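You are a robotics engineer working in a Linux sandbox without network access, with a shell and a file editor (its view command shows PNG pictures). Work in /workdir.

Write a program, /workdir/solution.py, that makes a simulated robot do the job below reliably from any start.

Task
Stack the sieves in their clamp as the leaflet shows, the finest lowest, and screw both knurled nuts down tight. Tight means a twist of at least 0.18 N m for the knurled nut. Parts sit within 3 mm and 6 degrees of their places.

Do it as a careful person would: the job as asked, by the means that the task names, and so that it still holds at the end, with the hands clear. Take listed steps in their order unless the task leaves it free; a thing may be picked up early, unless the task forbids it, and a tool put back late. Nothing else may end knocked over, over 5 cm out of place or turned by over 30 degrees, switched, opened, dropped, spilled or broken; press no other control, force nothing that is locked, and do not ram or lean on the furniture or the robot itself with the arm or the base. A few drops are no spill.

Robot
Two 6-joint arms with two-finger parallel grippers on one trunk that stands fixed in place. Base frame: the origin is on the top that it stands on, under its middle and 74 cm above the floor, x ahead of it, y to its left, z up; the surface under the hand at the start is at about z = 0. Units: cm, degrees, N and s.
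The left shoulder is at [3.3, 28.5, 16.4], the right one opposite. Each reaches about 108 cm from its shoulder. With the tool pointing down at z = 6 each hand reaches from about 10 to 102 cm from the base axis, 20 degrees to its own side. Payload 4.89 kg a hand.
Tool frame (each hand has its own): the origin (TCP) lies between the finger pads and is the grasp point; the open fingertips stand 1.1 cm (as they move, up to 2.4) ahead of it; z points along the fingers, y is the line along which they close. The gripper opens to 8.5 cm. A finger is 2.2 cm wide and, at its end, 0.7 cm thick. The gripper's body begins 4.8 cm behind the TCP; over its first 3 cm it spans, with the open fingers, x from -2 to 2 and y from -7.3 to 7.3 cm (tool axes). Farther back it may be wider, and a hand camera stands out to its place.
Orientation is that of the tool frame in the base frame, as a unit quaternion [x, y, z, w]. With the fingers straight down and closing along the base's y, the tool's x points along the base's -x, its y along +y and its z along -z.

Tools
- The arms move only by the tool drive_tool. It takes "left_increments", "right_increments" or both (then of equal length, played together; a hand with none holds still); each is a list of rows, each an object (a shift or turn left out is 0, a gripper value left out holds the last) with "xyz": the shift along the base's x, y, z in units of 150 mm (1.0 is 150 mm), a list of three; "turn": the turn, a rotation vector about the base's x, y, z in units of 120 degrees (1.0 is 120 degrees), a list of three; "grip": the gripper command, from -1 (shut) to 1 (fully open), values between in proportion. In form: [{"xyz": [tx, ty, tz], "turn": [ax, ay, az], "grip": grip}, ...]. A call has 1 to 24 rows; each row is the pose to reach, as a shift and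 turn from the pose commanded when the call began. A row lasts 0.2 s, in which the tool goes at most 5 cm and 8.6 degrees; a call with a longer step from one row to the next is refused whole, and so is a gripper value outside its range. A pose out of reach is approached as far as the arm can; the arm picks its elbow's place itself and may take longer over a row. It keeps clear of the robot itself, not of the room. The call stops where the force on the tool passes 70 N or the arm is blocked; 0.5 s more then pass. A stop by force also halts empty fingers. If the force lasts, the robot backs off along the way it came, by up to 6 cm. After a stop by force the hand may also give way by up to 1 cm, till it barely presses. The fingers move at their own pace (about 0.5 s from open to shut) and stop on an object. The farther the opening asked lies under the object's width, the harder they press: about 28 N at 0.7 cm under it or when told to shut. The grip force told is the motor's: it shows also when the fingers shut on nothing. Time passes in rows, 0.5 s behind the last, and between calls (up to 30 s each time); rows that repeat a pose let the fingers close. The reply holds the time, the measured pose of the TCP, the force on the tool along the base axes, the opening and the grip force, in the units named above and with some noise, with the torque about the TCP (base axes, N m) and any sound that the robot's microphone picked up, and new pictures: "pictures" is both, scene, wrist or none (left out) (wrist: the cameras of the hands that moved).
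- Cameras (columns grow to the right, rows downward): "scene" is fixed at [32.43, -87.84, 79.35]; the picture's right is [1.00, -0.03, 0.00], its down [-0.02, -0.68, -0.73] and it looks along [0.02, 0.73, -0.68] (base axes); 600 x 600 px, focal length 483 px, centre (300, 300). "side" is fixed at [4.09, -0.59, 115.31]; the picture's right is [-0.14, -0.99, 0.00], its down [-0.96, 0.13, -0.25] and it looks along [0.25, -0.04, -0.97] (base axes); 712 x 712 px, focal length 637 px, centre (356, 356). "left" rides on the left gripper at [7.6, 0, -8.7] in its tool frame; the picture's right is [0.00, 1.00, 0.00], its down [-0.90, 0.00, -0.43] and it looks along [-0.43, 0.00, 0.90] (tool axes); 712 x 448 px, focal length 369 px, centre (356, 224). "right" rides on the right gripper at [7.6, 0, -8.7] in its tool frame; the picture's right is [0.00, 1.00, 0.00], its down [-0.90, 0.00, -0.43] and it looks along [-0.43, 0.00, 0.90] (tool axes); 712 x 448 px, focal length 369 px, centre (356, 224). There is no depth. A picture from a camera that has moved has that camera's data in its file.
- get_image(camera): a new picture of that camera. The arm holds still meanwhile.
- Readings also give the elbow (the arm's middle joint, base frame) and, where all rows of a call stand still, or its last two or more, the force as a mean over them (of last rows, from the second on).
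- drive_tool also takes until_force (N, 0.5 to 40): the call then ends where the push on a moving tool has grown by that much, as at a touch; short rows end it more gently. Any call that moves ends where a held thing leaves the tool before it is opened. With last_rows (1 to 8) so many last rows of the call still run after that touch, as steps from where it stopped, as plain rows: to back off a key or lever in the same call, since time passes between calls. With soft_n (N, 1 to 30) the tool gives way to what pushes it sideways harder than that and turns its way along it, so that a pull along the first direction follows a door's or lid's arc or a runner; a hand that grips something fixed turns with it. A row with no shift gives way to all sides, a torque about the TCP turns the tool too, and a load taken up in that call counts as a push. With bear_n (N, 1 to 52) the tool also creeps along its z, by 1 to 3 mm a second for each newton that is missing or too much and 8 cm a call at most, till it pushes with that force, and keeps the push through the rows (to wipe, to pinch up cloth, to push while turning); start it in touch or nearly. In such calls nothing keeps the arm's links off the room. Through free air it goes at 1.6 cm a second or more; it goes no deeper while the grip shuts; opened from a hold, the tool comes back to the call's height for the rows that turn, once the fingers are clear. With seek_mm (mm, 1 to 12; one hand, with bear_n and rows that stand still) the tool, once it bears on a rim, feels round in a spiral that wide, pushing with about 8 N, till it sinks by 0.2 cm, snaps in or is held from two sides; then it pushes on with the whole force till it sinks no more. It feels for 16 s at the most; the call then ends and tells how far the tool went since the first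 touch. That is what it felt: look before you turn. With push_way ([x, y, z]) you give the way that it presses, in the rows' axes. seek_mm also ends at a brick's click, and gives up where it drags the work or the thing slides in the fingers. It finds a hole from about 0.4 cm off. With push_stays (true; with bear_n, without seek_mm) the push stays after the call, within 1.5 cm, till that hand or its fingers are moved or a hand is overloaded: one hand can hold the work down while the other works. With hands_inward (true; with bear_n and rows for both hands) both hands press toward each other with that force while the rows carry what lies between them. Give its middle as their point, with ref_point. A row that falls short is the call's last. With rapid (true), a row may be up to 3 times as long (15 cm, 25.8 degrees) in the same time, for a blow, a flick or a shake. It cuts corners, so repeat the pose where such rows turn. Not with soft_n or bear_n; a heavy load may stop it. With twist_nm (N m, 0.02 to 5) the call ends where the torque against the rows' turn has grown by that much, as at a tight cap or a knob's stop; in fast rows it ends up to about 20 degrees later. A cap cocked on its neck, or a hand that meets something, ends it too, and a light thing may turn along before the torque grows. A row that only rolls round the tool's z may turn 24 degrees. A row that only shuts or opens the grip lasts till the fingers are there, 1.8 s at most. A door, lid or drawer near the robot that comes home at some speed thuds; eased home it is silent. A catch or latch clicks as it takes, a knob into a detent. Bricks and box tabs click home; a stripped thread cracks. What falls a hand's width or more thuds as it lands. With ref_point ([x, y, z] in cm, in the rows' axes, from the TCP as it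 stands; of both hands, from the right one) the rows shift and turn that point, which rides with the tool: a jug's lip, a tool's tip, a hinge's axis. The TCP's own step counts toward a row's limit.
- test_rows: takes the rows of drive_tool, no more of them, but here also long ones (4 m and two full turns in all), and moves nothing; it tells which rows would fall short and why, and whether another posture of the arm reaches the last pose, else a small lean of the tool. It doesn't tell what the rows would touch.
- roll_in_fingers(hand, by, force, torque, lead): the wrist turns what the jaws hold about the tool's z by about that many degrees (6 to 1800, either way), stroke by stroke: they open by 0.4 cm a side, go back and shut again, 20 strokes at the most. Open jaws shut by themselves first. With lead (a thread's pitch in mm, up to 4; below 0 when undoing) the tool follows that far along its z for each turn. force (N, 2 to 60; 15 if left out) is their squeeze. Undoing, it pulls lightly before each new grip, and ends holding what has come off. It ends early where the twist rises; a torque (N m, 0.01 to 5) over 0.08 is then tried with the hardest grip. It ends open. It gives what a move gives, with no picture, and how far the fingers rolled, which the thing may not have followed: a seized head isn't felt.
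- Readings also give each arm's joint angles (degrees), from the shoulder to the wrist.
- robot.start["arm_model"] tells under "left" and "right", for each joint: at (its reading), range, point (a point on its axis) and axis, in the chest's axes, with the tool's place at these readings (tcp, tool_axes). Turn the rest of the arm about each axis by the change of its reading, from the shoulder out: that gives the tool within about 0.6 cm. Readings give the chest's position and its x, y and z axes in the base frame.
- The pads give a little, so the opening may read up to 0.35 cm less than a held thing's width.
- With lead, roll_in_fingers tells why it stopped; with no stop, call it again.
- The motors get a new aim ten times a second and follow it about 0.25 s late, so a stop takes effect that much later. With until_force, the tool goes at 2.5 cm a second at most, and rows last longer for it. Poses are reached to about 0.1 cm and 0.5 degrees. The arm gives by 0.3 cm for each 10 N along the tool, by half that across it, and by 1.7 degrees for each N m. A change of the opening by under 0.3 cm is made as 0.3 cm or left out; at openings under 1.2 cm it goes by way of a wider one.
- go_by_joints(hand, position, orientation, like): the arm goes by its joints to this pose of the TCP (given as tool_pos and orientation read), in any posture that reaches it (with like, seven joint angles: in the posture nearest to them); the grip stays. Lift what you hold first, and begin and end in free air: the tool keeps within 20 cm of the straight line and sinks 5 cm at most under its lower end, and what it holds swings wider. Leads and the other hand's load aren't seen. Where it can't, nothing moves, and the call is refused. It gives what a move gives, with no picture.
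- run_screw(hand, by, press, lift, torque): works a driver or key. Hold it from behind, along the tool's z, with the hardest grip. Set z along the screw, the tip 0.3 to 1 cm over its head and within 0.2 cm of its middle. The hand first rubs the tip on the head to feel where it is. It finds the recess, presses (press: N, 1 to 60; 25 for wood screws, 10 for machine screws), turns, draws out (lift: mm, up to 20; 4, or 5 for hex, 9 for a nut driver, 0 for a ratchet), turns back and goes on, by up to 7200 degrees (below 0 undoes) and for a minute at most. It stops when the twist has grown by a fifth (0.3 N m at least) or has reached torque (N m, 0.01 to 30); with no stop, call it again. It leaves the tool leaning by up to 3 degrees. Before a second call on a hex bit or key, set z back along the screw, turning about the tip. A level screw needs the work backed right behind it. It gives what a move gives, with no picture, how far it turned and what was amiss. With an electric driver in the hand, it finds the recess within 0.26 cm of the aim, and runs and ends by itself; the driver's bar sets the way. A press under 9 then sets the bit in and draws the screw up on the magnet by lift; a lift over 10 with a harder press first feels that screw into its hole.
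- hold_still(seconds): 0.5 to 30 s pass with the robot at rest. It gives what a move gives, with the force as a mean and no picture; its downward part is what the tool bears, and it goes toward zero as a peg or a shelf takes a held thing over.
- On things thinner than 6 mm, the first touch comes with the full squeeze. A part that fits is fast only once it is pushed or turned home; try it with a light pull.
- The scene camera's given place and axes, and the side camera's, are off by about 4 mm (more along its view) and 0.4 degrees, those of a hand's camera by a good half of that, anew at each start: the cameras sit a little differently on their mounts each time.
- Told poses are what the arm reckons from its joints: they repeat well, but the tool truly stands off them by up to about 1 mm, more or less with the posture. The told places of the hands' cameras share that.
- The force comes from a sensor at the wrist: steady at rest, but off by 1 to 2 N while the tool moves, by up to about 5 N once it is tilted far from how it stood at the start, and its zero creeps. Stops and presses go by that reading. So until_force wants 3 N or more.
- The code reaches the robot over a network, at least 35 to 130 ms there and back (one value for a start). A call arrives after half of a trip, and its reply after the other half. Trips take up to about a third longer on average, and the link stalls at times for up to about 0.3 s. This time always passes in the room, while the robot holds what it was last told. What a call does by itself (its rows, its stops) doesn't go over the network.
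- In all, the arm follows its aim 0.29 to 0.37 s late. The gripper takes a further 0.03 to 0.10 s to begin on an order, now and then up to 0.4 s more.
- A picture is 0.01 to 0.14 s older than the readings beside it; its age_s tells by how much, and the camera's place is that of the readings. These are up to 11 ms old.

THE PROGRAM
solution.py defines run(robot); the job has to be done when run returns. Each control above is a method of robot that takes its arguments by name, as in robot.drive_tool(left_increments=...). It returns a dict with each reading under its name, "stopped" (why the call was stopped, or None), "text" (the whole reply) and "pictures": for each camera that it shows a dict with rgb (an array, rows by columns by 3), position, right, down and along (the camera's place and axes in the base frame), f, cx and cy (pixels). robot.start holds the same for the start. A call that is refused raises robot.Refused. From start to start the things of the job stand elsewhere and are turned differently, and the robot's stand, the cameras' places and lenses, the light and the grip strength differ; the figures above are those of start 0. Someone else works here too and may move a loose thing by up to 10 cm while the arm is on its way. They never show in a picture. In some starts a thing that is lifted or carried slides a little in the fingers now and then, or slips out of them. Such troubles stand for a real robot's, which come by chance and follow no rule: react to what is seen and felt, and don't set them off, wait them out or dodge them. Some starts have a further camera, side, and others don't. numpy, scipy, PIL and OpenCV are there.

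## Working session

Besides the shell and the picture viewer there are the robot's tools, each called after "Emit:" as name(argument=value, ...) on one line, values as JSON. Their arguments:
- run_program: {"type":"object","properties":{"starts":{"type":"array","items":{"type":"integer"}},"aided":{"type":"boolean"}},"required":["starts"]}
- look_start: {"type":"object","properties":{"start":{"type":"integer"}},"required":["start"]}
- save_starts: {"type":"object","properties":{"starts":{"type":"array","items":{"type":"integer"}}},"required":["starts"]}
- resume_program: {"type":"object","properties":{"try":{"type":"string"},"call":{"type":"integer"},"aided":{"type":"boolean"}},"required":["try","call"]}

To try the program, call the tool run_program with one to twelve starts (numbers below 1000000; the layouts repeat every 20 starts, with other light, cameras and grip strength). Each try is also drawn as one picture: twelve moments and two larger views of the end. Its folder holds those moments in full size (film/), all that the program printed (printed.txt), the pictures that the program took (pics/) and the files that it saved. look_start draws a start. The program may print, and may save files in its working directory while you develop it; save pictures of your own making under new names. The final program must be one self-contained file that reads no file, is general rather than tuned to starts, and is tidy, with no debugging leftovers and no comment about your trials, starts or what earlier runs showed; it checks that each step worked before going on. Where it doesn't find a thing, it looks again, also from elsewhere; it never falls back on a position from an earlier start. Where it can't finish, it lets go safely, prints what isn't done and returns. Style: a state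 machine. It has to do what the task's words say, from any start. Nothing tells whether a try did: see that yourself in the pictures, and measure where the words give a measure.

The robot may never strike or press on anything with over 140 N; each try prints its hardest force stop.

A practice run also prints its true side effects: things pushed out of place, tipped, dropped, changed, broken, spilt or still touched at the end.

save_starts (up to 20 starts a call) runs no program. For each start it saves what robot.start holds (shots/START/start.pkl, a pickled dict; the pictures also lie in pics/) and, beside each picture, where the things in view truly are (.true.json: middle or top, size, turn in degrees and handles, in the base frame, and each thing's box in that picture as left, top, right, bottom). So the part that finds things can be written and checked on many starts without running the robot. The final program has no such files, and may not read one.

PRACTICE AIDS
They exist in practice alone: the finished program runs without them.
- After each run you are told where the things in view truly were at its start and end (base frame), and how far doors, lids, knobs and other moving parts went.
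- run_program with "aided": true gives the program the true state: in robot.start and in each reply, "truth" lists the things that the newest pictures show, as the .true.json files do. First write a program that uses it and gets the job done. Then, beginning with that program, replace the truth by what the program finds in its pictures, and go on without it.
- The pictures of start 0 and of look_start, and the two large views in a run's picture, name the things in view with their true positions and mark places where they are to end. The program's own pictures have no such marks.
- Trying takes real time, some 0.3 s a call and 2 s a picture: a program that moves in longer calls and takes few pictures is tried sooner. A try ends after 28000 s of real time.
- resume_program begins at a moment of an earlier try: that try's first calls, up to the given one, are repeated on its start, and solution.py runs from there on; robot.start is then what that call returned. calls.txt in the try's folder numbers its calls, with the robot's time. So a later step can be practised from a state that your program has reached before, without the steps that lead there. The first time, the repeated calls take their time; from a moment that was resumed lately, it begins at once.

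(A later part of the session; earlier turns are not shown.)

```bash
cd /workdir && cat src/b_kin.py src/c_see.py
```

```text
# ---------------------------------------------------------------- the robot's shape

MIRROR = {"right": 1.0, "left": -1.0}
ROOT = np.array([6.0, -42.0, 16.4])  # of the right arm; the left one mirrors it
UPPER_ARM, FOREARM, WRIST_SIDE, WRIST_AHEAD, HAND_LENGTH = 42.5, 39.2, 13.4, 10.0, 24.2
JOINT_LOW = np.array([-165.0, -90.0, 15.0, -60.0, 25.0, -168.0])
JOINT_HIGH = np.array([165.0, 105.0, 156.0, 265.0, 155.0, 168.0])
OPEN = 8.5


def pose(point, heading, tilt=0.0):
    return np.array([*point, heading, tilt], float)


def raised(p, dz):
    return p + np.array([0, 0, dz, 0, 0])


def tool_axes(p):
    """Rotation matrix (or matrices) of hand poses."""
    ahead, side = unit(p[..., 3]), unit(p[..., 3] + 90)
    t = np.radians(p[..., 4])[..., None]
    return np.stack([-ahead * np.cos(t) - UP * np.sin(t), side, ahead * np.sin(t) - UP * np.cos(t)], -1)


def tip_lead(opening):
    """How far the fingertips stand ahead of the TCP."""
    sine = 0.643 - (OPEN - opening) / 11.4
    return 1.1 + 5.7 * (np.sqrt(1 - sine**2) - 0.766)


def hand_balls(opening):
    """The hand as balls (x, y, z, radius) in the tool frame."""
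    dy, dz = (opening - OPEN) / 2, tip_lead(opening) - 1.1
    finger = [(0.7, 4.65, 0.7, 0.42, 1), (0.65, 4.7, -0.3, 0.52, 1), (0.55, 4.9, -1.5, 0.75, 1),
              (0.5, 5.3, -2.9, 1.1, 1), (0.5, 6.7, -4.0, 0.9, 1), (0.4, 6.6, -6.2, 0.95, 0.6),
              (0.5, 6.2, -8.5, 1.0, 0.3), (1.1, 3.6, -5.0, 1.0, 0.7)]
    balls = [(sx * x, sy * (y + dy * share), z + dz * share, r)
             for x, y, z, r, share in finger for sx in (1, -1) for sy in (1, -1)]
    balls += [(0, 1.8, -7.0, 2.2), (0, -1.8, -7.0, 2.2), (8.1, 0, -9.8, 3.1), (5.0, 0, -11.5, 1.9)]
    balls += [(0, 0, z, 4.2) for z in (-10.5, -14, -17.5, -21, -24.2, -27)]
    return np.array(balls)


def arm_chain(side, poses):
    """Inverse kinematics, elbow up: joint angles, the balls of the inner arm and of the outer arm."""
    flip = np.array([1.0, MIRROR[side], 1.0])
    axes = tool_axes(poses)
    x_axis, z_axis = axes[..., 0] * flip, axes[..., 2] * flip
    wrist = poses[:, :3] * flip - HAND_LENGTH * z_axis - ROOT
    with np.errstate(invalid="ignore"):
        pan = bearing(wrist) - np.degrees(np.arcsin(WRIST_SIDE / norm(wrist[:, :2])))
        out, inward = unit(pan), unit(pan + 90)
        dip = np.arctan2(-dot(z_axis, out), -z_axis[:, 2])
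        ahead = out * np.cos(dip)[:, None] - UP * np.sin(dip)[:, None]
        knuckle = wrist - WRIST_AHEAD * ahead
        r, h = dot(knuckle, out), knuckle[:, 2]
        bend = np.arccos((r**2 + h**2 - UPPER_ARM**2 - FOREARM**2) / (2 * UPPER_ARM * FOREARM))
    lean = np.arctan2(r, h) - np.arctan2(FOREARM * np.sin(bend), UPPER_ARM + FOREARM * np.cos(bend))
    roll = np.arctan2(dot(np.cross(-ahead, x_axis), z_axis), dot(-ahead, x_axis))
    joints = np.column_stack([pan, np.degrees(np.column_stack(
        [lean, bend, lean + bend - dip, np.arccos(dot(z_axis, inward)), roll]))])
    elbow = UPPER_ARM * (out * np.sin(lean)[:, None] + UP * np.cos(lean)[:, None])
    fore_end = knuckle - 12.7 * inward
    inner = [(inward * d, 6.3) for d in (0, 5, 10, 15.8)]
    inner += [(13.8 * inward + elbow * s, 5.5) for s in np.linspace(0.15, 1, 7)]
    outer = [(elbow + inward * d, 6.0) for d in (1, 8, 14)]
    outer += [(elbow + (fore_end - elbow) * s, 5.9) for s in np.linspace(0.14, 1.04, 8)]
    outer += [(knuckle - inward * d, 4.2) for d in (14.5, 9, 4.5, 0)] + [(wrist - 5 * ahead, 4.1)]

    def balls(parts):
        return np.stack([np.column_stack([(c + ROOT) * flip, np.full(len(c), r)]) for c, r in parts], 1)

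    return joints, balls(inner), balls(outer)


def carried(balls, poses):
    """Balls of the tool frame at each of the poses."""
    centres = poses[:, None, :3] + np.einsum("nij,kj->nki", tool_axes(poses), balls[:, :3])
    return np.concatenate([centres, np.broadcast_to(balls[:, 3:], centres.shape[:2] + (1,))], -1)


def ball_gap(a, b):
    return (norm(a[:, :, None, :3] - b[:, None, :, :3]) - a[:, :, None, 3] - b[:, None, :, 3]).min((1, 2))


def prism(centre, top, radius=0.0, half=(0.0, 0.0), angle=0.0, bottom=-1.0):
    """An upright obstacle whose ground plan is a rounded rectangle."""
    return [centre[0], centre[1], np.cos(np.radians(angle)), np.sin(np.radians(angle)), *half, radius, bottom, top]


def prism_gap(balls, prisms):
    x, y, c, s, hx, hy, radius, bottom, top = np.array(prisms, float).T
    dx, dy, z = balls[..., 0, None] - x, balls[..., 1, None] - y, balls[..., 2, None]
    level = np.hypot(np.maximum(abs(dx * c + dy * s) - hx, 0), np.maximum(abs(dy * c - dx * s) - hy, 0)) - radius
    upright = np.maximum(bottom - z, z - top)
    gap = np.hypot(np.maximum(level, 0), np.maximum(upright, 0)) + np.minimum(np.maximum(level, upright), 0)
    return (gap - balls[..., 3, None]).min((-1, -2))


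def arm_foot(side):
    centre = ROOT * [1, MIRROR[side], 1]
    return [prism(centre, 24, 6.2), prism(centre, 2.5, 7.7)]


FAR_AWAY = [prism((1000, 0), 0)]
CAMERA_STAND = [prism((0, 0), 8, 5.2), prism((-2, 0), 12, half=(10, 3), bottom=7),
                prism((-3, 0), 40, 1.8, (3, 0)), prism((-12, 0), 120, 2.0, (7, 0), bottom=40)]


def clearance(side, poses, tool, prisms, other_arm, margin):
    """The room to spare round the arm at each pose; far below zero where the pose is out of reach."""
    joints, inner, outer = arm_chain(side, poses)
    hand, wrist = carried(tool, poses), outer[:, -5:]
    gap = np.minimum.reduce([
        prism_gap(hand, prisms) - margin,
        prism_gap(np.concatenate([inner, outer], 1), prisms) - margin - 0.6,
        prism_gap(hand, arm_foot(side)) - 2.9,
        prism_gap(wrist, arm_foot(side)) - 1.6,
        prism_gap(outer, arm_foot(side)),
        ball_gap(np.concatenate([hand, wrist], 1), inner) - 2.0,
        ball_gap(hand[:, tool[:, 2] > -13], outer[:, :-2]),
        ball_gap(np.concatenate([hand[:, tool[:, 3] > 2], outer], 1), other_arm[None]) - 3.5,
        (hand[..., 2] - hand[..., 3]).min(1) + 1.5,
    ])
    reachable = ((joints > JOINT_LOW) & (joints < JOINT_HIGH)).all(1)
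    return np.where(reachable, gap, -99.0)


def sampled(way, stride=4.5, turn=7.5):
    """The poses along straight legs through the waypoints, the first left out."""
    poses = []
    for a, b in zip(way, way[1:]):
        n = int(np.ceil(max(norm(b[:3] - a[:3]) / stride, norm(b[3:] - a[3:]) / turn, 1e-6)))
        poses += [a + (b - a) * (i + 1) / n for i in range(n)]
    return np.array(poses)


# ---------------------------------------------------------------- pictures and outlines

ANY, DARK, VIVID = range(3)  # what lies on the inner side of an edge
FAINT = 1.5  # grey levels a pixel; a weaker edge does not count


@dataclass(frozen=True)
class Camera:
    """A hand camera's place and axes in the tool frame, and the colour that the table has for it."""
    place: np.ndarray
    axes: np.ndarray
    table: np.ndarray
    matched: float = 0.0  # how well its picture of the fingers bore this out


NOMINAL = Camera(np.array([7.58, 0.0, -8.72]), Rotation.from_euler("zy", [90, -25.5], degrees=True).as_matrix(),
                 np.full(3, 150.0))


class View:
    """A hand camera's picture, placed by the tool's pose."""

    def __init__(self, picture, camera, tcp, tool, opening):
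        self.rgb = np.asarray(picture["rgb"], np.float32)
        self.f, self.centre = picture["f"], np.array([picture["cx"], picture["cy"]]) - 0.5
        self.camera, self.tcp, self.tool, self.opening = camera, tcp, tool, opening
        self.eye, self.axes = tcp + tool @ camera.place, tool @ camera.axes

    def project(self, points):
        seen = (points - self.eye) @ self.axes
        return self.centre + self.f * seen[..., :2] / np.maximum(seen[..., 2:], 0.5)

    def on_level(self, pixels, z):
        """Where the rays of these pixels meet a height."""
        rays = np.concatenate([(pixels - self.centre) / self.f, np.ones_like(pixels[..., :1])], -1) @ self.axes.T
        return self.eye + rays * (z - self.eye[2]) / np.minimum(rays[..., 2:], -0.05)

    @cached_property
    def open_to_view(self):
        """1 where the fingers hide nothing."""
        mask = np.zeros(self.rgb.shape[:2], np.float32)
        mask[3:-3, 3:-3] = 1
        y, z = self.opening / 2, tip_lead(self.opening)
        pad = [(1.2, y - 0.05, z + 0.1), (1.2, y + 0.85, z + 0.1), (1.2, y - 0.05, z - 3.9), (1.2, y + 1.7, z - 3.9)]
        links = [(1.5, y, z - 3.3), (1.5, y + 1.8, z - 3.0), (1.6, y + 4.2, z - 4.5), (1.6, y, z - 6), (1.6, y + 4.2, z - 6)]
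        for corners, side in itertools.product((pad, links), (1, -1)):
            box = np.array([(sx * x, side * y, z) for x, y, z in corners for sx in (1, -1)])
            hull = cv2.convexHull(self.project(self.tcp + box @ self.tool.T).astype(np.float32))
            cv2.fillConvexPoly(mask, np.round(hull).astype(np.int32), 0)
        return mask

    def table_colour(self):
        """The commonest bright colour in the part of the table that the robot works on."""
        rows, columns = np.mgrid[4:self.rgb.shape[0]:6, 4:self.rgb.shape[1]:6]
        spots = self.on_level(np.stack([columns, rows], -1).astype(float), 0)
        inside = (self.open_to_view[rows, columns] > 0) & (abs(spots[..., 0] - 28) < 18) & (abs(spots[..., 1]) < 58)
        colours = self.rgb[rows, columns][inside] + 1
        warmth = colours[:, 0] / colours[:, 2]
        return np.median(colours[(warmth >= np.quantile(warmth, 0.4)) & (warmth <= np.quantile(warmth, 0.8))], 0)

    @cached_property
    def balanced(self):
        """The picture in units of the table's colour."""
        image = cv2.GaussianBlur(self.rgb, (0, 0), 0.7) / self.camera.table.astype(np.float32)
        coarse = image[::6, ::6].reshape(-1, 3)
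        table = coarse[(np.ptp(coarse, axis=1) < 0.06 * coarse.mean(1)) & (coarse.mean(1) > 0.5)]
        return image / np.float32(np.median(table) if len(table) > 200 else 1)

    @cached_property
    def chroma(self):
        """Two colour coordinates; the table's are zero."""
        r, g, b = cv2.split(self.balanced)
        return np.dstack([r - g, (r + g - 2 * b) / 3**0.5])

    @cached_property
    def tint(self):
        """The chroma in a form that shade does not change."""
        return self.chroma / (self.balanced.sum(-1, keepdims=True) + 0.15)

    def hiding(self, *bodies):
        """The view's mask with the convex hulls of further sets of points blanked."""
        mask = self.open_to_view.copy()
        for points in bodies:
            hull = cv2.convexHull(np.clip(self.project(points), -9999, 9999).astype(np.float32))
            cv2.fillConvexPoly(mask, np.round(hull).astype(np.int32), 0)
        return mask

    @cached_property
    def slopes(self):
        """Gradients by column and by row of brightness, vividness and the two tints."""
        layers = np.dstack([150 * self.balanced.mean(-1), 160 * norm(self.chroma), 250 * self.tint])
        return [cv2.Sobel(layers, cv2.CV_32F, *order, scale=1 / 8) for order in ((1, 0), (0, 1))]

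    def edge_strength(self, pixels, normals, inside):
        """How strong an edge of the given kind is at each pixel, across its outward normal."""
        across = sum(sample(slope, pixels) * normals[..., i, None] for i, slope in enumerate(self.slopes))
        either = norm(across[..., [0, 2, 3]])
        return np.maximum(np.choose(inside, [either, across[..., 0], -across[..., 1]]), 0)


def sample(image, pixels):
    flat = pixels.reshape(-1, 1, 2).astype(np.float32)
    values = np.concatenate([cv2.remap(image, flat[i:i + 30000], None, cv2.INTER_LINEAR) for i in range(0, len(flat), 30000)])
    return values.reshape(pixels.shape[:-1] + image.shape[2:])


def edges(points, tangents, inside):
    """Edge points as rows of place, direction (anticlockwise round what they bound) and kind."""
    points = np.asarray(points, float).reshape(-1, 3)
    return np.column_stack([points, np.broadcast_to(tangents, points.shape), np.full(len(points), inside)])


def line(a, b, count, inside=ANY):
    return edges(np.linspace(a, b, count), np.subtract(b, a) / norm(np.subtract(b, a)), inside)


def arc(radius, z, eye=None, near=True, inside=ANY, centre=(0, 0), count=48, hollow=False):
    """A level circle; given the eye, only its part that faces the eye, or only the rest."""
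    angles = np.arange(count) * 360 / count
    points = at_height(centre, z) + radius * unit(angles)
    keep = np.ones(count, bool) if eye is None else (dot(eye - points, unit(angles)) > 0) == near
    return edges(points, unit(angles + (-90 if hollow else 90)), inside)[keep]


def flanks(radius, low, high, eye, count, inside=ANY, centre=(0, 0)):
    """The two straight sides of an upright cylinder."""
    towards = (eye - at_height(centre, 0))[:2]
    if norm(towards) < 1.3 * radius:
        return np.zeros((0, 7))
    half = np.degrees(np.arccos(radius / norm(towards)))
    left, right = (at_height(centre, 0) + radius * unit(bearing(towards) + s * half) for s in (1, -1))
    return np.vstack([line(left + low * UP, left + high * UP, count, inside),
                      line(right + high * UP, right + low * UP, count, inside)])


def can(radius, low, high, eye, inside=ANY, centre=(0, 0), count=48):
    """The silhouette of an upright cylinder."""
    return np.vstack([arc(radius, high, eye, False, inside, centre, count), arc(radius, low, eye, True, inside, centre, count)])


def shifted(shape, origin):
    """An outline with its origin put at this place."""
    return lambda eye: shape(eye - origin) + np.pad(np.array(origin, float), (0, 4))


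def rectangle(half, z, count):
    corners = [np.array([sx * half[0], sy * half[1], z]) for sx, sy in ((1, 1), (-1, 1), (-1, -1), (1, -1))]
    return np.vstack([line(a + 0.06 * (b - a), b + 0.06 * (a - b), max(4, int(count * norm(b - a) / 4 / sum(half))))
                      for a, b in zip(corners, corners[1:] + corners[:1])])


@dataclass
class Fit:
    """Where a body stands, and the share of its outline that was in view and that was found there."""
    origin: np.ndarray
    axes: np.ndarray
    in_view: float = 0.0
    found: float = 0.0

    @property
    def angle(self):
        return bearing(self.axes[:, 0])

    @property
    def lean(self):
        return np.degrees(np.arccos(min(self.axes[2, 2], 1.0)))


def level_axes(angle):
    return np.stack([unit(angle), unit(angle + 90.0), UP], -1)


def leaned(axes, about_x, about_y):
    return axes @ Rotation.from_rotvec([about_x, about_y, 0], degrees=True).as_matrix()


def projected(view, outline, origin, axes):
    points = origin[..., None, :] + outline[:, :3] @ np.swapaxes(axes, -1, -2)
    pixels = view.project(points)
    along = view.project(points + 0.02 * outline[:, 3:6] @ np.swapaxes(axes, -1, -2)) - pixels
    along /= norm(along)[..., None] + 1e-9
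    return points, pixels, np.stack([-along[..., 1], along[..., 0]], -1)


def best_shift(view, shape, origin, axes, shifts, turns=(0.0,), mask=None):
    """The shift and level turn at which an outline lies best on the picture's edges."""
    outline = shape((view.eye - origin) @ axes)
    mask = view.open_to_view if mask is None else mask
    best = (-1.0, origin, axes)
    for turn, batch in itertools.product(turns, np.array_split(shifts, len(shifts) // 300 + 1)):
        turned = level_axes(turn) @ axes
        _, pixels, normals = projected(view, outline, origin + batch, turned)
        strength = view.edge_strength(pixels, normals, outline[:, 6].astype(int))
        shown = sample(mask, pixels)
        score = (shown * strength / (strength + 6)).sum(1) / (shown.sum(1) + 0.25 * len(outline))
        if score.max() > best[0]:
            best = (score.max(), origin + batch[score.argmax()], turned)
    return best[1:]


def refine(view, shape, origin, axes, spread, reaches=(4, 3, 2, 1.5), mask=None):
    """Fit an outline to the picture's edges; spread holds how far each shift and turn (body axes) is in doubt."""
    mask = view.open_to_view if mask is None else mask
    scale = np.array(spread, float) * [1, 1, 1, *[np.pi / 180] * 3]
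    moved = np.zeros(6)
    for reach in reaches:
        outline = shape((view.eye - origin) @ axes)
        points, pixels, normals = projected(view, outline, origin, axes)
        steps = np.arange(-reach - 1, reach + 1.01, 0.25)
        profile = view.edge_strength(pixels[:, None] + steps[:, None] * normals[:, None], normals[:, None],
                                     outline[:, 6:].astype(int))
        profile = cv2.GaussianBlur(profile.astype(np.float32), (9, 1), 1.8, borderType=cv2.BORDER_REPLICATE)
        peaks = (profile[:, 1:-1] >= profile[:, :-2]) & (profile[:, 1:-1] > profile[:, 2:])
        rated = peaks * np.sqrt(profile[:, 1:-1]) * np.exp(-0.5 * (steps[1:-1] / reach) ** 2)
        offset, strength = steps[1:-1][rated.argmax(1)], (peaks * profile[:, 1:-1])[np.arange(len(rated)), rated.argmax(1)]
        shown = sample(mask, pixels) > 0.99
        motions = [np.broadcast_to(a, points.shape) for a in axes.T] + [np.cross(a, points - origin) for a in axes.T]
        jacobian = np.stack([dot(view.project(points + 1e-3 * m) - pixels, normals) * 1e3 for m in motions], 1) * scale
        step = np.zeros(6)
        for _ in range(5):
            weight = shown * strength / (strength + 4) / (1 + ((offset - jacobian @ step) / (0.35 * reach)) ** 2) ** 2
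            step = np.linalg.solve(jacobian.T * weight @ jacobian + np.eye(6), jacobian.T @ (weight * offset) - moved)
        moved += step
        origin = origin + axes @ (step * scale)[:3]
        axes = axes @ Rotation.from_rotvec((step * scale)[3:]).as_matrix()
    on_edge = (abs(offset - jacobian @ step) < 0.6 + 0.02 * view.f / norm(view.eye - origin)) & (strength > FAINT)
    return Fit(origin, axes, shown.mean(), (shown & on_edge).sum() / max(shown.sum(), 1))


def fit_place(view, outline, guess, reach, step, reaches, mask):
    """Fit a round outline whose height is known."""
    start = best_shift(view, outline, guess, np.eye(3), grid(reach, step), mask=mask)
    return refine(view, outline, *start, (0.2, 0.2, 0, 0, 0, 0), reaches, mask)


def fit_height(view, outline, guess, axes):
    """Fit an outline that can only have gone down or a little up."""
    start = best_shift(view, outline, guess, axes, np.arange(-1.0, 0.6, 0.04)[:, None] * UP)
    return refine(view, outline, *start, (0.03, 0.03, 0.3, 0, 0, 0), (2, 1.5))


FINGER_EDGES = (  # of the open finger on the picture's left, in the tool frame
    ((-1.07, -4.27, -2.4), (-1.07, -4.27, 0.2), 14, DARK), ((-0.57, -4.245, 1.0), (0.63, -4.245, 1.0), 10, DARK),
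    ((1.13, -4.36, 0.7), (1.13, -4.84, 0.71), 8, DARK), ((0.73, -5.61, -1.19), (0.73, -5.62, -2.19), 10, DARK),
    ((1.38, -5.53, -3.67), (1.38, -5.98, -3.83), 8, DARK), ((1.13, -4.42, -2.5), (1.13, -4.42, 0.4), 12, ANY),
    ((1.13, -4.9, -2.67), (1.13, -4.55, -2.69), 6, ANY))


def fingers_outline(eye):
    """Both open fingers, measured from the camera's nominal place."""
    place, flip = NOMINAL.place, np.array([1, -1, 1])
    return np.vstack([line(a - place, b - place, count, inside) for a, b, count, inside in FINGER_EDGES]
                     + [line(b * flip - place, a * flip - place, count, inside) for a, b, count, inside in FINGER_EDGES])


def fitted_camera(picture, table):
    """The camera's mount as the open fingers in its picture show it."""
    view = View(picture, NOMINAL, np.zeros(3), np.eye(3), OPEN)
    frame = np.pad(np.ones(np.array(view.rgb.shape[:2]) - 6, np.float32), 3)
    shifts = grid(0.8, 0.1)[:, None] + np.arange(-0.6, 0.7, 0.2)[:, None] * UP
    origin, axes = best_shift(view, fingers_outline, NOMINAL.place, np.eye(3), shifts.reshape(-1, 3), mask=frame)
    fit = refine(view, fingers_outline, origin, axes, (0.5, 0.5, 0.5, 0.25, 0.25, 0.25), (5, 3, 2, 1.5), frame)
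    return Camera(NOMINAL.place + (NOMINAL.place - fit.origin) @ fit.axes, fit.axes.T @ NOMINAL.axes, table, fit.found)


def grid(reach, step):
    """Level shifts up to a reach, the shortest first."""
    line_up = np.arange(-round(reach / step), round(reach / step) + 1) * step
    shifts = np.array([(x, y, 0.0) for x in line_up for y in line_up])
    return shifts[np.argsort(norm(shifts), kind="stable")][:(norm(shifts) <= reach + step / 2).sum()]


def sieve_outline(eye):
    return np.vstack([can(CUP.radius, SPIGOT, CUP.height, eye, VIVID, count=72),
                      arc(BORE, CUP.height, 9 * eye, True, VIVID, count=72, hollow=True)])


def sieve_rim_outline(eye):
    """What shows of a sieve in the stack."""
    return np.vstack([arc(CUP.radius, CUP.height, eye, False, VIVID, count=72),
                      flanks(CUP.radius, SPIGOT + 0.2, CUP.height - 0.2, eye, 8, VIVID),
                      arc(BORE, CUP.height, 9 * eye, True, VIVID, count=96, hollow=True)])


def pan_outline(eye):
    """From afar only the rim shows, as one bright line; from close by the wall's foot does too."""
    if norm(eye) > 28:
        return np.vstack([arc(CUP.radius, CUP.height, count=60), arc(BORE, CUP.height, inside=DARK, count=60)])
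    return np.vstack([arc(CUP.radius, CUP.height, count=60), arc(BORE, CUP.height, count=60),
                      arc(CUP.radius, 0.75, eye, True, count=60), arc(BORE, 0.71, eye, False, count=40)])


def pan_rim_outline(eye):
    """What shows of the pan in the ring: its silhouette and the gleam on its near edge."""
    return np.vstack([can(CUP.radius, SPIGOT, CUP.height, eye, count=60), arc(2.71, CUP.height, 0.6 * eye, True, DARK, count=60)])


def lid_outline(eye):
    return np.vstack([can(CUP.radius, SPIGOT, LID_TOP, eye), can(KNOB, LID_TOP, SHAPES["lid"].height, eye, DARK)])


def washer_outline(eye):
    shape = SHAPES["washer"]
    return np.vstack([can(shape.radius, 0.1, shape.height, eye, DARK), arc(HOLE, shape.height, eye * 99, count=16)])


def nut_outline(eye):
    shape = SHAPES["nut"]
    return np.vstack([can(shape.radius, COLLAR, shape.height, eye, VIVID), arc(HOLE - 0.03, shape.height, count=16)])


def bar_outline(eye):
    """The top face; a hole counts for more, the more squarely it is seen."""
    shape = SHAPES["bar"]
    holes = [arc(HOLE + 0.02, shape.height, centre=(x, 0), count=int(40 * (eye[2] / norm(eye - (x, 0, 0))) ** 2) + 4) for x in (SPAN, -SPAN)]
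    return np.vstack([rectangle((BAR_HALF, shape.radius), shape.height, 70), *holes])


OUTLINES = {**{name: sieve_outline for name in SIEVES}, "pan": pan_outline, "lid": lid_outline,
            "washer": washer_outline, "nut": nut_outline, "bar": bar_outline}


def ring_outline(eye):
    return np.vstack([can(RING, BASE_TOP, RING_TOP, eye, DARK, count=72),
                      arc(BORE, RING_TOP, eye, True, DARK, hollow=True), arc(BORE, BASE_TOP, eye, False, DARK, hollow=True)])


def stud_outline(eye, x):
    return np.vstack([arc(STUD, STUD_TOP - 0.1, eye, False, centre=(x, 0), count=24),
                      flanks(STUD, SHOULDER + 0.3, STUD_TOP - 0.2, eye, 10, centre=(x, 0))])


def tip_outline(eye):
    """The end face of a stud, darker than the thread under it."""
    return np.vstack([arc(STUD + 0.015, 0, eye, True, DARK, count=28), arc(STUD + 0.015, 0, eye, False, count=20)])


def clamp_outline(eye, stack_top=0.0, barred=False):
    """The clamp without what the stack and the bar hide of it."""
    parts = [ring_outline(eye), rectangle(BASE_HALF, BASE_TOP, 90)]
    for x in (SPAN, -SPAN):
        parts += [flanks(POST, BASE_TOP + 1, SHOULDER - 0.3, eye, 14, centre=(x, 0))] + [stud_outline(eye, x)] * (not barred)
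    outline, bar = np.vstack(parts), SHAPES["bar"]
    screens = FAR_AWAY + [prism((0, 0), stack_top, CUP.radius, bottom=RING_TOP)] * (stack_top > RING_TOP)
    screens += [prism((0, 0), SHOULDER + bar.height, half=(BAR_HALF, bar.radius), bottom=SHOULDER)] * barred
    sight = np.linspace(outline[:, :3], eye, 60, axis=1)[:, 1:]
    outline = outline[prism_gap(np.pad(sight, ((0, 0), (0, 0), (0, 1))), screens) > 0.05]
    return np.vstack([outline] + [rectangle((BAR_HALF, bar.radius), SHOULDER + bar.height, 70)] * barred)
```

```bash
cd /workdir && cat src/d_find.py src/e_arm.py
```

```text
# ---------------------------------------------------------------- finding things

HUES = {"red": 27, "orange": 52, "nut": 74, "yellow": 82, "green": 173, "teal": -136, "blue": -104, "purple": -73}
GREY_HUE = -105  # of bare metal, against the table's colour
BENCH = (np.array([-4.0, -72.0]), np.array([59.0, 60.0]))  # where loose parts can lie
LABEL_HALF, LABEL_SPAN = 28, (1.15, 2.0)  # degrees round the wall, heights on it
LEAFLET_HALF, LEAFLET_DEPTH = 21.0, 19.3
CELL = 0.2


def layer(view, name):
    """How much each pixel is of a colour, is bare metal, or is bright."""
    if name == "light":
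        return np.log(view.balanced.mean(-1) + 0.05)
    hue = HUES.get(name, GREY_HUE)
    along, aside = (view.tint @ unit(np.float32(angle))[:2] for angle in (hue, hue + 90))
    if name == "grey":
        return np.clip((along - 0.015) / 0.025, 0, 1) * (norm(view.tint) < 0.12)
    least = 0.11 if name in ("blue", "purple", "teal") else 0.06
    return np.clip((along - least) / 0.05, 0, 1) * np.clip(3 - abs(aside) / (0.085 * abs(along) + 0.003), 0, 1)


class Plan:
    """A view laid flat on a patch of the table, for averaging its layers over rings round each place."""

    def __init__(self, view, low, high):
        self.view = view
        x, y = np.meshgrid(*(np.arange(a - 4.4, b + 4.4, CELL) for a, b in zip(low, high)), indexing="ij")
        self.places = np.dstack([x, y, 0 * x])
        self.inside = (x >= low[0]) & (x <= high[0]) & (y >= low[1]) & (y <= high[1])
        self.levels, self.layers = {}, {}

    def mean(self, name, z, inner, outer):
        if name not in self.layers:
            self.layers[name] = layer(self.view, name).astype(np.float32)
        if z not in self.levels:
            self.levels[z] = self.view.project(self.places + z * UP).astype(np.float32)
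        shown = cv2.remap(self.view.open_to_view, self.levels[z], None, cv2.INTER_NEAREST)
        values = cv2.remap(self.layers[name], self.levels[z], None, cv2.INTER_LINEAR) * shown
        steps = np.arange(-round(outer / CELL), round(outer / CELL) + 1) * CELL
        radius = np.hypot(steps, steps[:, None])
        ring = ((radius >= inner) & (radius <= outer)).astype(np.float32)
        total, share = (cv2.filter2D(image, -1, ring / ring.sum()) for image in (values, shown))
        return np.where(share > 0.5, total / np.maximum(share, 0.5), np.nan)

    def likeness(self, kind):
        """From 0 to 1, how much each place looks like this kind of thing."""
        mean = self.mean
        if kind in SIEVES:
            tests = [mean(kind, 2.6, 2.45, 2.75), 1.5 * (1 - mean(kind, 2.6, 3.4, 4.2))]
        elif kind == "nut":
            tests = [mean(kind, 1.6, 0.6, 1.3), 1.6 - 2 * mean(kind, 1.6, 2.0, 2.7)]
        elif kind == "washer":
            tests = [(mean("light", 1.0, 1.7, 2.2) - mean("light", 1.0, 0.5, 1.0)) / 0.8, 1.5 * (1 - mean("grey", 1.0, 1.7, 2.5))]
        elif kind == "lid":
            tests = [(mean("light", 1.0, 1.8, 2.6) - mean("light", 2.6, 0, 0.9)) / 0.6, mean("grey", 1.0, 1.5, 2.6),
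                     1.5 * (1 - mean("grey", 1.0, 3.5, 4.3))]
        elif kind == "pan":
            tests = [mean("grey", 2.6, 0, 2.0), mean("grey", 2.6, 2.2, 2.7), 1.5 * (1 - mean("grey", 2.6, 3.4, 4.2)),
                     2 + (mean("light", 2.6, 0, 0.9) - mean("light", 2.6, 1.8, 2.7)) / 0.35]
        elif kind == "hole":
            tests = [(mean("light", 1.4, 0.7, 1.1) - mean("light", 1.4, 0, 0.3)) / 0.9, mean("grey", 1.4, 0.7, 1.1)]
        else:
            ring = mean("light", 2.6, 2.55, 3.0)
            tests = [(mean("light", 1.6, 0.5, 1.8) - ring) / 0.8, (mean("light", 1.6, 3.7, 4.4) - ring) / 0.8,
                     1.5 * mean("grey", 1.6, 3.7, 4.4)]
        return np.clip(np.nan_to_num(np.minimum.reduce(tests)), 0, 1) * self.inside + 0.01 * np.nan_to_num(tests[0])

    def seeds(self, kind, count):
        """The likeliest places, well apart."""
        score, seeds = self.likeness(kind), []
        while len(seeds) < count and score.max() > 0.42:
            row, column = np.unravel_index(score.argmax(), score.shape)
            seeds.append((self.places[row, column], min(score.max(), 1.0)))
            cv2.circle(score, (int(column), int(row)), int((4.5 if kind in STACK else 2.3) / CELL), 0, -1)
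        return seeds


def fit_on_table(view, shape, origin, angle, reach, turns=(0.0,)):
    origin, axes = best_shift(view, shape, origin, level_axes(angle), grid(reach, 0.15 if reach < 1.3 else 0.25), turns)
    return refine(view, shape, origin, axes, (0.5, 0.5, 0, 0, 0, 3 * (len(turns) > 1)), (3, 2, 1.5))


def sightings(view, plan, kind):
    """Things of this kind standing on the table in a view, as pairs of fit and merit."""
    if kind == "bar":
        holes = plan.seeds("hole", 14)
        tries = [(fit_on_table(view, bar_outline, (a + b) / 2, bearing(b - a), 0.3, (-1, 0, 1)), min(p, q))
                 for (a, p), (b, q) in itertools.combinations(holes, 2) if abs(norm(a - b) - 2 * SPAN) < 0.6]
    elif kind == "clamp":
        rings = [(fit_on_table(view, ring_outline, seed, 0.0, 0.6), like) for seed, like in plan.seeds("ring", 2)]
        tries = [(fit_on_table(view, clamp_outline, ring.origin, 0.0, 0.1, np.arange(0, 180, 1.5)), like)
                 for ring, like in rings if ring.found > 0.5]
    else:
        tries = [(fit_on_table(view, OUTLINES[kind], seed, 0.0, 1.8 if kind in STACK else 0.9), like)
                 for seed, like in plan.seeds(kind, 2 if kind in SIEVES else 4)]
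    return [(fit, like * fit.found * fit.in_view) for fit, like in tries if fit.found > 0.42 and fit.in_view > 0.5]


def label_bearing(view, origin, axes):
    """Which way a sieve's label faces, about its own axis, or None where the view does not show it."""
    angles = np.arange(0.0, 360)
    wall = CUP.radius * unit(angles)[:, None] + np.linspace(*LABEL_SPAN, 7)[:, None] * UP
    pixels = view.project(origin + wall @ axes.T)
    sight = (view.eye - origin) @ axes - wall[:, 0]
    shown = (dot(sight, unit(angles)) > 0.14 * norm(sight)) & (sample(view.open_to_view, pixels).min(1) > 0.99)
    white = np.log(np.sort(sample(view.balanced, pixels).min(-1), 1)[:, 3:].mean(1) + 0.1)

    def mean(first, last):
        turns = [np.roll(np.where(shown, white, np.nan), -i) for i in range(first, last + 1)]
        return np.mean(turns, 0)

    rise = np.nan_to_num(np.minimum(mean(1, 2) - mean(-2, -1), 1.3 * (mean(1, 12) - mean(-8, -1))))
    fall = np.nan_to_num(np.minimum(mean(-2, -1) - mean(1, 2), 1.3 * (mean(-12, -1) - mean(1, 8))))
    sharp = np.nan_to_num(abs(mean(1, 1) - mean(-1, -1)))
    ends = np.roll(rise * (1 + sharp), LABEL_HALF) + np.roll(fall * (1 + sharp), -LABEL_HALF)
    return angles[ends.argmax()] if ends.max() > 0.24 else None


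def leaflet_prisms(views):
    """The leaflet, a sloping sheet behind the parts, as a flight of steps."""
    x, y = np.meshgrid(np.arange(34, 74, 0.5), np.arange(-70, 60, 0.5), indexing="ij")
    places, votes, shown = np.dstack([x, y, np.full_like(x, 0.5)]), 0, 0
    for view in views:
        pixels = view.project(places)
        mask = sample(view.open_to_view, pixels)
        votes = votes + mask * np.clip(norm(sample(cv2.blur(view.tint, (3, 3)), pixels)) / 0.008 - 2.4, -1, 1)
        shown = shown + mask
    paper = (votes / (shown + 0.3)).astype(np.float32)
    near = np.dstack(np.meshgrid(np.arange(-16, 16.1, 0.5), np.arange(-28, 28.1, 0.5), [0], indexing="ij"))
    best = (-np.inf, None, None)
    for angle in np.arange(-24.0, 25, 1.5):
        deep, wide = dot(near, unit(angle)), abs(dot(near, unit(angle + 90)))
        pattern = np.where((deep > 0) & (wide < LEAFLET_HALF), 1, -1) * (abs(deep) < 4) * (wide < LEAFLET_HALF + 4)
        score = cv2.filter2D(paper, -1, pattern.astype(np.float32), borderType=cv2.BORDER_CONSTANT)
        if score.max() > best[0]:
            best = (score.max(), places[np.unravel_index(score.argmax(), score.shape)], angle)
    _, foot, angle = best
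    steps = (0, 1.2, 2.4, 4, 6, 9, 12, 15.3)
    return [prism(foot + unit(angle) * (a + LEAFLET_DEPTH) / 2, 0.8 + 1.73 * b, 0, ((LEAFLET_DEPTH - a) / 2, LEAFLET_HALF + 0.7), angle)
            for a, b in zip(steps, steps[1:])]


# ---------------------------------------------------------------- moving one arm

ROWS = 22
TRAVEL_MARGIN = 1.5
TRAVEL_HEIGHTS = (14.0, 30.0, 36.0)
HUBS = ((42.0, -26.0), (38.0, -45.0), (44.0, -8.0))  # of the right arm


class Link:
    """The robot and its latest readings."""

    def __init__(self, robot):
        self.robot, self.readings = robot, robot.start

    def call(self, name, **arguments):
        try:
            reply = getattr(self.robot, name)(**arguments)
        except self.robot.Refused as why:
            raise Setback(f"{name} was refused: {why}") from None
        if "time_s" in reply:
            self.readings = reply
        return reply


class Arm:
    def __init__(self, link, side):
        self.link, self.side = link, side
        self.other = None
        self.load = None
        self.camera = NOMINAL

    def reading(self, name):
        return self.link.readings[f"{self.side}_{name}"]

    def frame(self):
        return np.array(self.reading("tool_pos")), Rotation.from_quat(self.reading("orientation")).as_matrix()

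    def pose(self):
        point, axes = self.frame()
        heading = bearing(axes[:, 1]) - 90
        return pose(point, heading, np.degrees(np.arctan2(dot(axes[:, 2], unit(heading)), -axes[2, 2])))

    def tool(self):
        """The hand and its load as balls."""
        balls = hand_balls(np.clip(self.reading("grip_width"), 0, OPEN))
        return balls if self.load is None else np.vstack([balls, self.load.balls()])

    def body(self, at=None):
        """The whole arm as balls in the base frame."""
        at = (self.pose() if at is None else at)[None]
        _, inner, outer = arm_chain(self.side, at)
        tool = self.tool()
        balls = np.concatenate([inner, outer, carried(tool[tool[:, 3] > 0.8], at)], 1)[0]
        return balls[np.isfinite(balls).all(1)]

    def rows(self, poses, opening=None):
        point, axes = self.frame()
        grip = {} if opening is None else {"grip": grip_value(opening)}
        turns = Rotation.from_matrix(tool_axes(poses) @ axes.T).as_rotvec(degrees=True)
        for before, turn in zip(turns, turns[1:]):
            if norm(turn - before) > 180:
                turn *= 1 - 360 / norm(turn)
        return {f"{self.side}_increments": [{"xyz": ((p[:3] - point) / 15).tolist(), "turn": (turn / 120).tolist(), **grip}
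                                            for p, turn in zip(poses, turns)]}

    def reaches(self, way, opening=None):
        """Whether the robot itself expects to get through these waypoints."""
        poses = sampled(unwound([self.pose(), *way]), 30, 60)
        return "fall short" not in self.link.call("test_rows", **self.rows(poses, opening))["text"]

    def play(self, poses, opening=None, pictures="none", **options):
        """Drive through the poses, a row each, until a call is stopped."""
        chunks = np.array_split(poses, -(-len(poses) // ROWS))
        for chunk in chunks:
            reply = self.link.call("drive_tool", **self.rows(chunk, opening), **options,
                                   pictures=pictures if chunk is chunks[-1] else "none")
            if reply["stopped"]:
                break
        return reply

    def follow(self, way, opening=None, look=False):
        """Go through free air along the waypoints; with look, return the view from the last one."""
        for waypoints in (way, way[-1:]):
            way = unwound([self.pose(), *waypoints])
            poses = [p for a, b in zip(way, way[1:]) for p in (*sampled([a, b]), b)]
            reply = self.play(np.array(poses + poses[-1:] * look), opening, "wrist" if look else "none")
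            if reply["stopped"]:
                raise Setback(f"the {self.side} arm was stopped: {reply['stopped']}")
            miss = near_heading(self.pose(), way[-1]) - way[-1]
            if norm(miss[:3]) < 0.5 and norm(miss[3:]) < 2.5:
                return self.view(reply) if look else None
        raise Setback(f"the {self.side} hand fell short of its pose")

    def rise(self, z, **options):
        here = self.pose()
        return self.follow([raised(here, max(z - here[2], 0))], **options)

    def feel(self, way, stride, force=4.0):
        """Creep along the waypoints till the hand touches something; returns whether it did."""
        return bool(self.play(sampled(unwound([self.pose(), *way]), stride, 3.0), until_force=force)["stopped"])

    def bear(self, force):
        """Press down for a while, giving way to all sides."""
        self.link.call("drive_tool", **{f"{self.side}_increments": [{"xyz": [0, 0, 0]}] * ROWS}, bear_n=force, soft_n=1.0)

    def stay(self, look, **row):
        reply = self.link.call("drive_tool", **{f"{self.side}_increments": [row] * 2}, pictures="wrist" if look else "none")
        return self.view(reply) if look else None

    def look(self):
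        return self.stay(True, xyz=[0, 0, 0])

    def grip(self, opening, look=False):
        return self.stay(look, grip=grip_value(opening))

    def let_go(self):
        self.grip(SHAPES[self.load.part.kind].opening)
        self.load = None

    def holds(self):
        return self.load is not None and abs(self.reading("grip_width") - SHAPES[self.load.part.kind].width + 0.08) < 0.4

    def view(self, reply):
        return View(reply["pictures"][self.side], self.camera, *self.frame(), self.reading("grip_width"))

    def route(self, goal, prisms, tool):
        """The shortest free way to a pose out of a few plain ones, or None."""
        start, other = self.pose(), self.other.body()
        ways = []
        for turn in (0, -360, 360):
            end = near_heading(goal, start) + [0, 0, 0, turn, 0]
            if abs(end[3] - start[3]) > 350:
                continue
            ways.append([start, end])
            for height in (max(start[2], end[2]), *TRAVEL_HEIGHTS):
                up, over = (raised(p, max(height - p[2], 0)) for p in (start, end))
                ways.append([up, over, end])
                for (x, y), share in itertools.product(HUBS, (0.5, 0, 1)):
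                    hub = pose((x, y * MIRROR[self.side], max(up[2], over[2])), start[3] + share * (end[3] - start[3]))
                    ways.append([up, hub, over, end])
        for way in sorted(ways, key=lambda way: len(sampled([start] + way))):
            poses = sampled(way)
            near_end = np.minimum(*(norm(poses[:, :2] - p[:2]) for p in (start, goal))) < 3
            rising = clearance(self.side, sampled([start, way[0]]), tool, FAR_AWAY, other, 0) > -2
            if rising.all() and (clearance(self.side, poses, tool, prisms, other, np.where(near_end, 0.1, TRAVEL_MARGIN)) > -0.1).all():
                legs = [(a, b) for a, b in zip([start] + way, way) if norm(b - a) > 1e-6]
                return [p for a, b in legs for p in [(a + b) / 2] * int(abs(b[3] - a[3]) > 170) + [b]] or [way[-1]]
        return None


def grip_value(opening):
    return float(np.clip(2 * opening / OPEN - 1, -1, 1))


def near_heading(p, other):
    """The same pose, its heading within half a turn of the other's."""
    return pose(p[:3], other[3] + wrap(p[3] - other[3]), p[4])


def unwound(way):
    """The waypoints, each reached from the one before by the shorter turn."""
    return list(itertools.accumulate(way, lambda before, p: near_heading(p, before)))
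```

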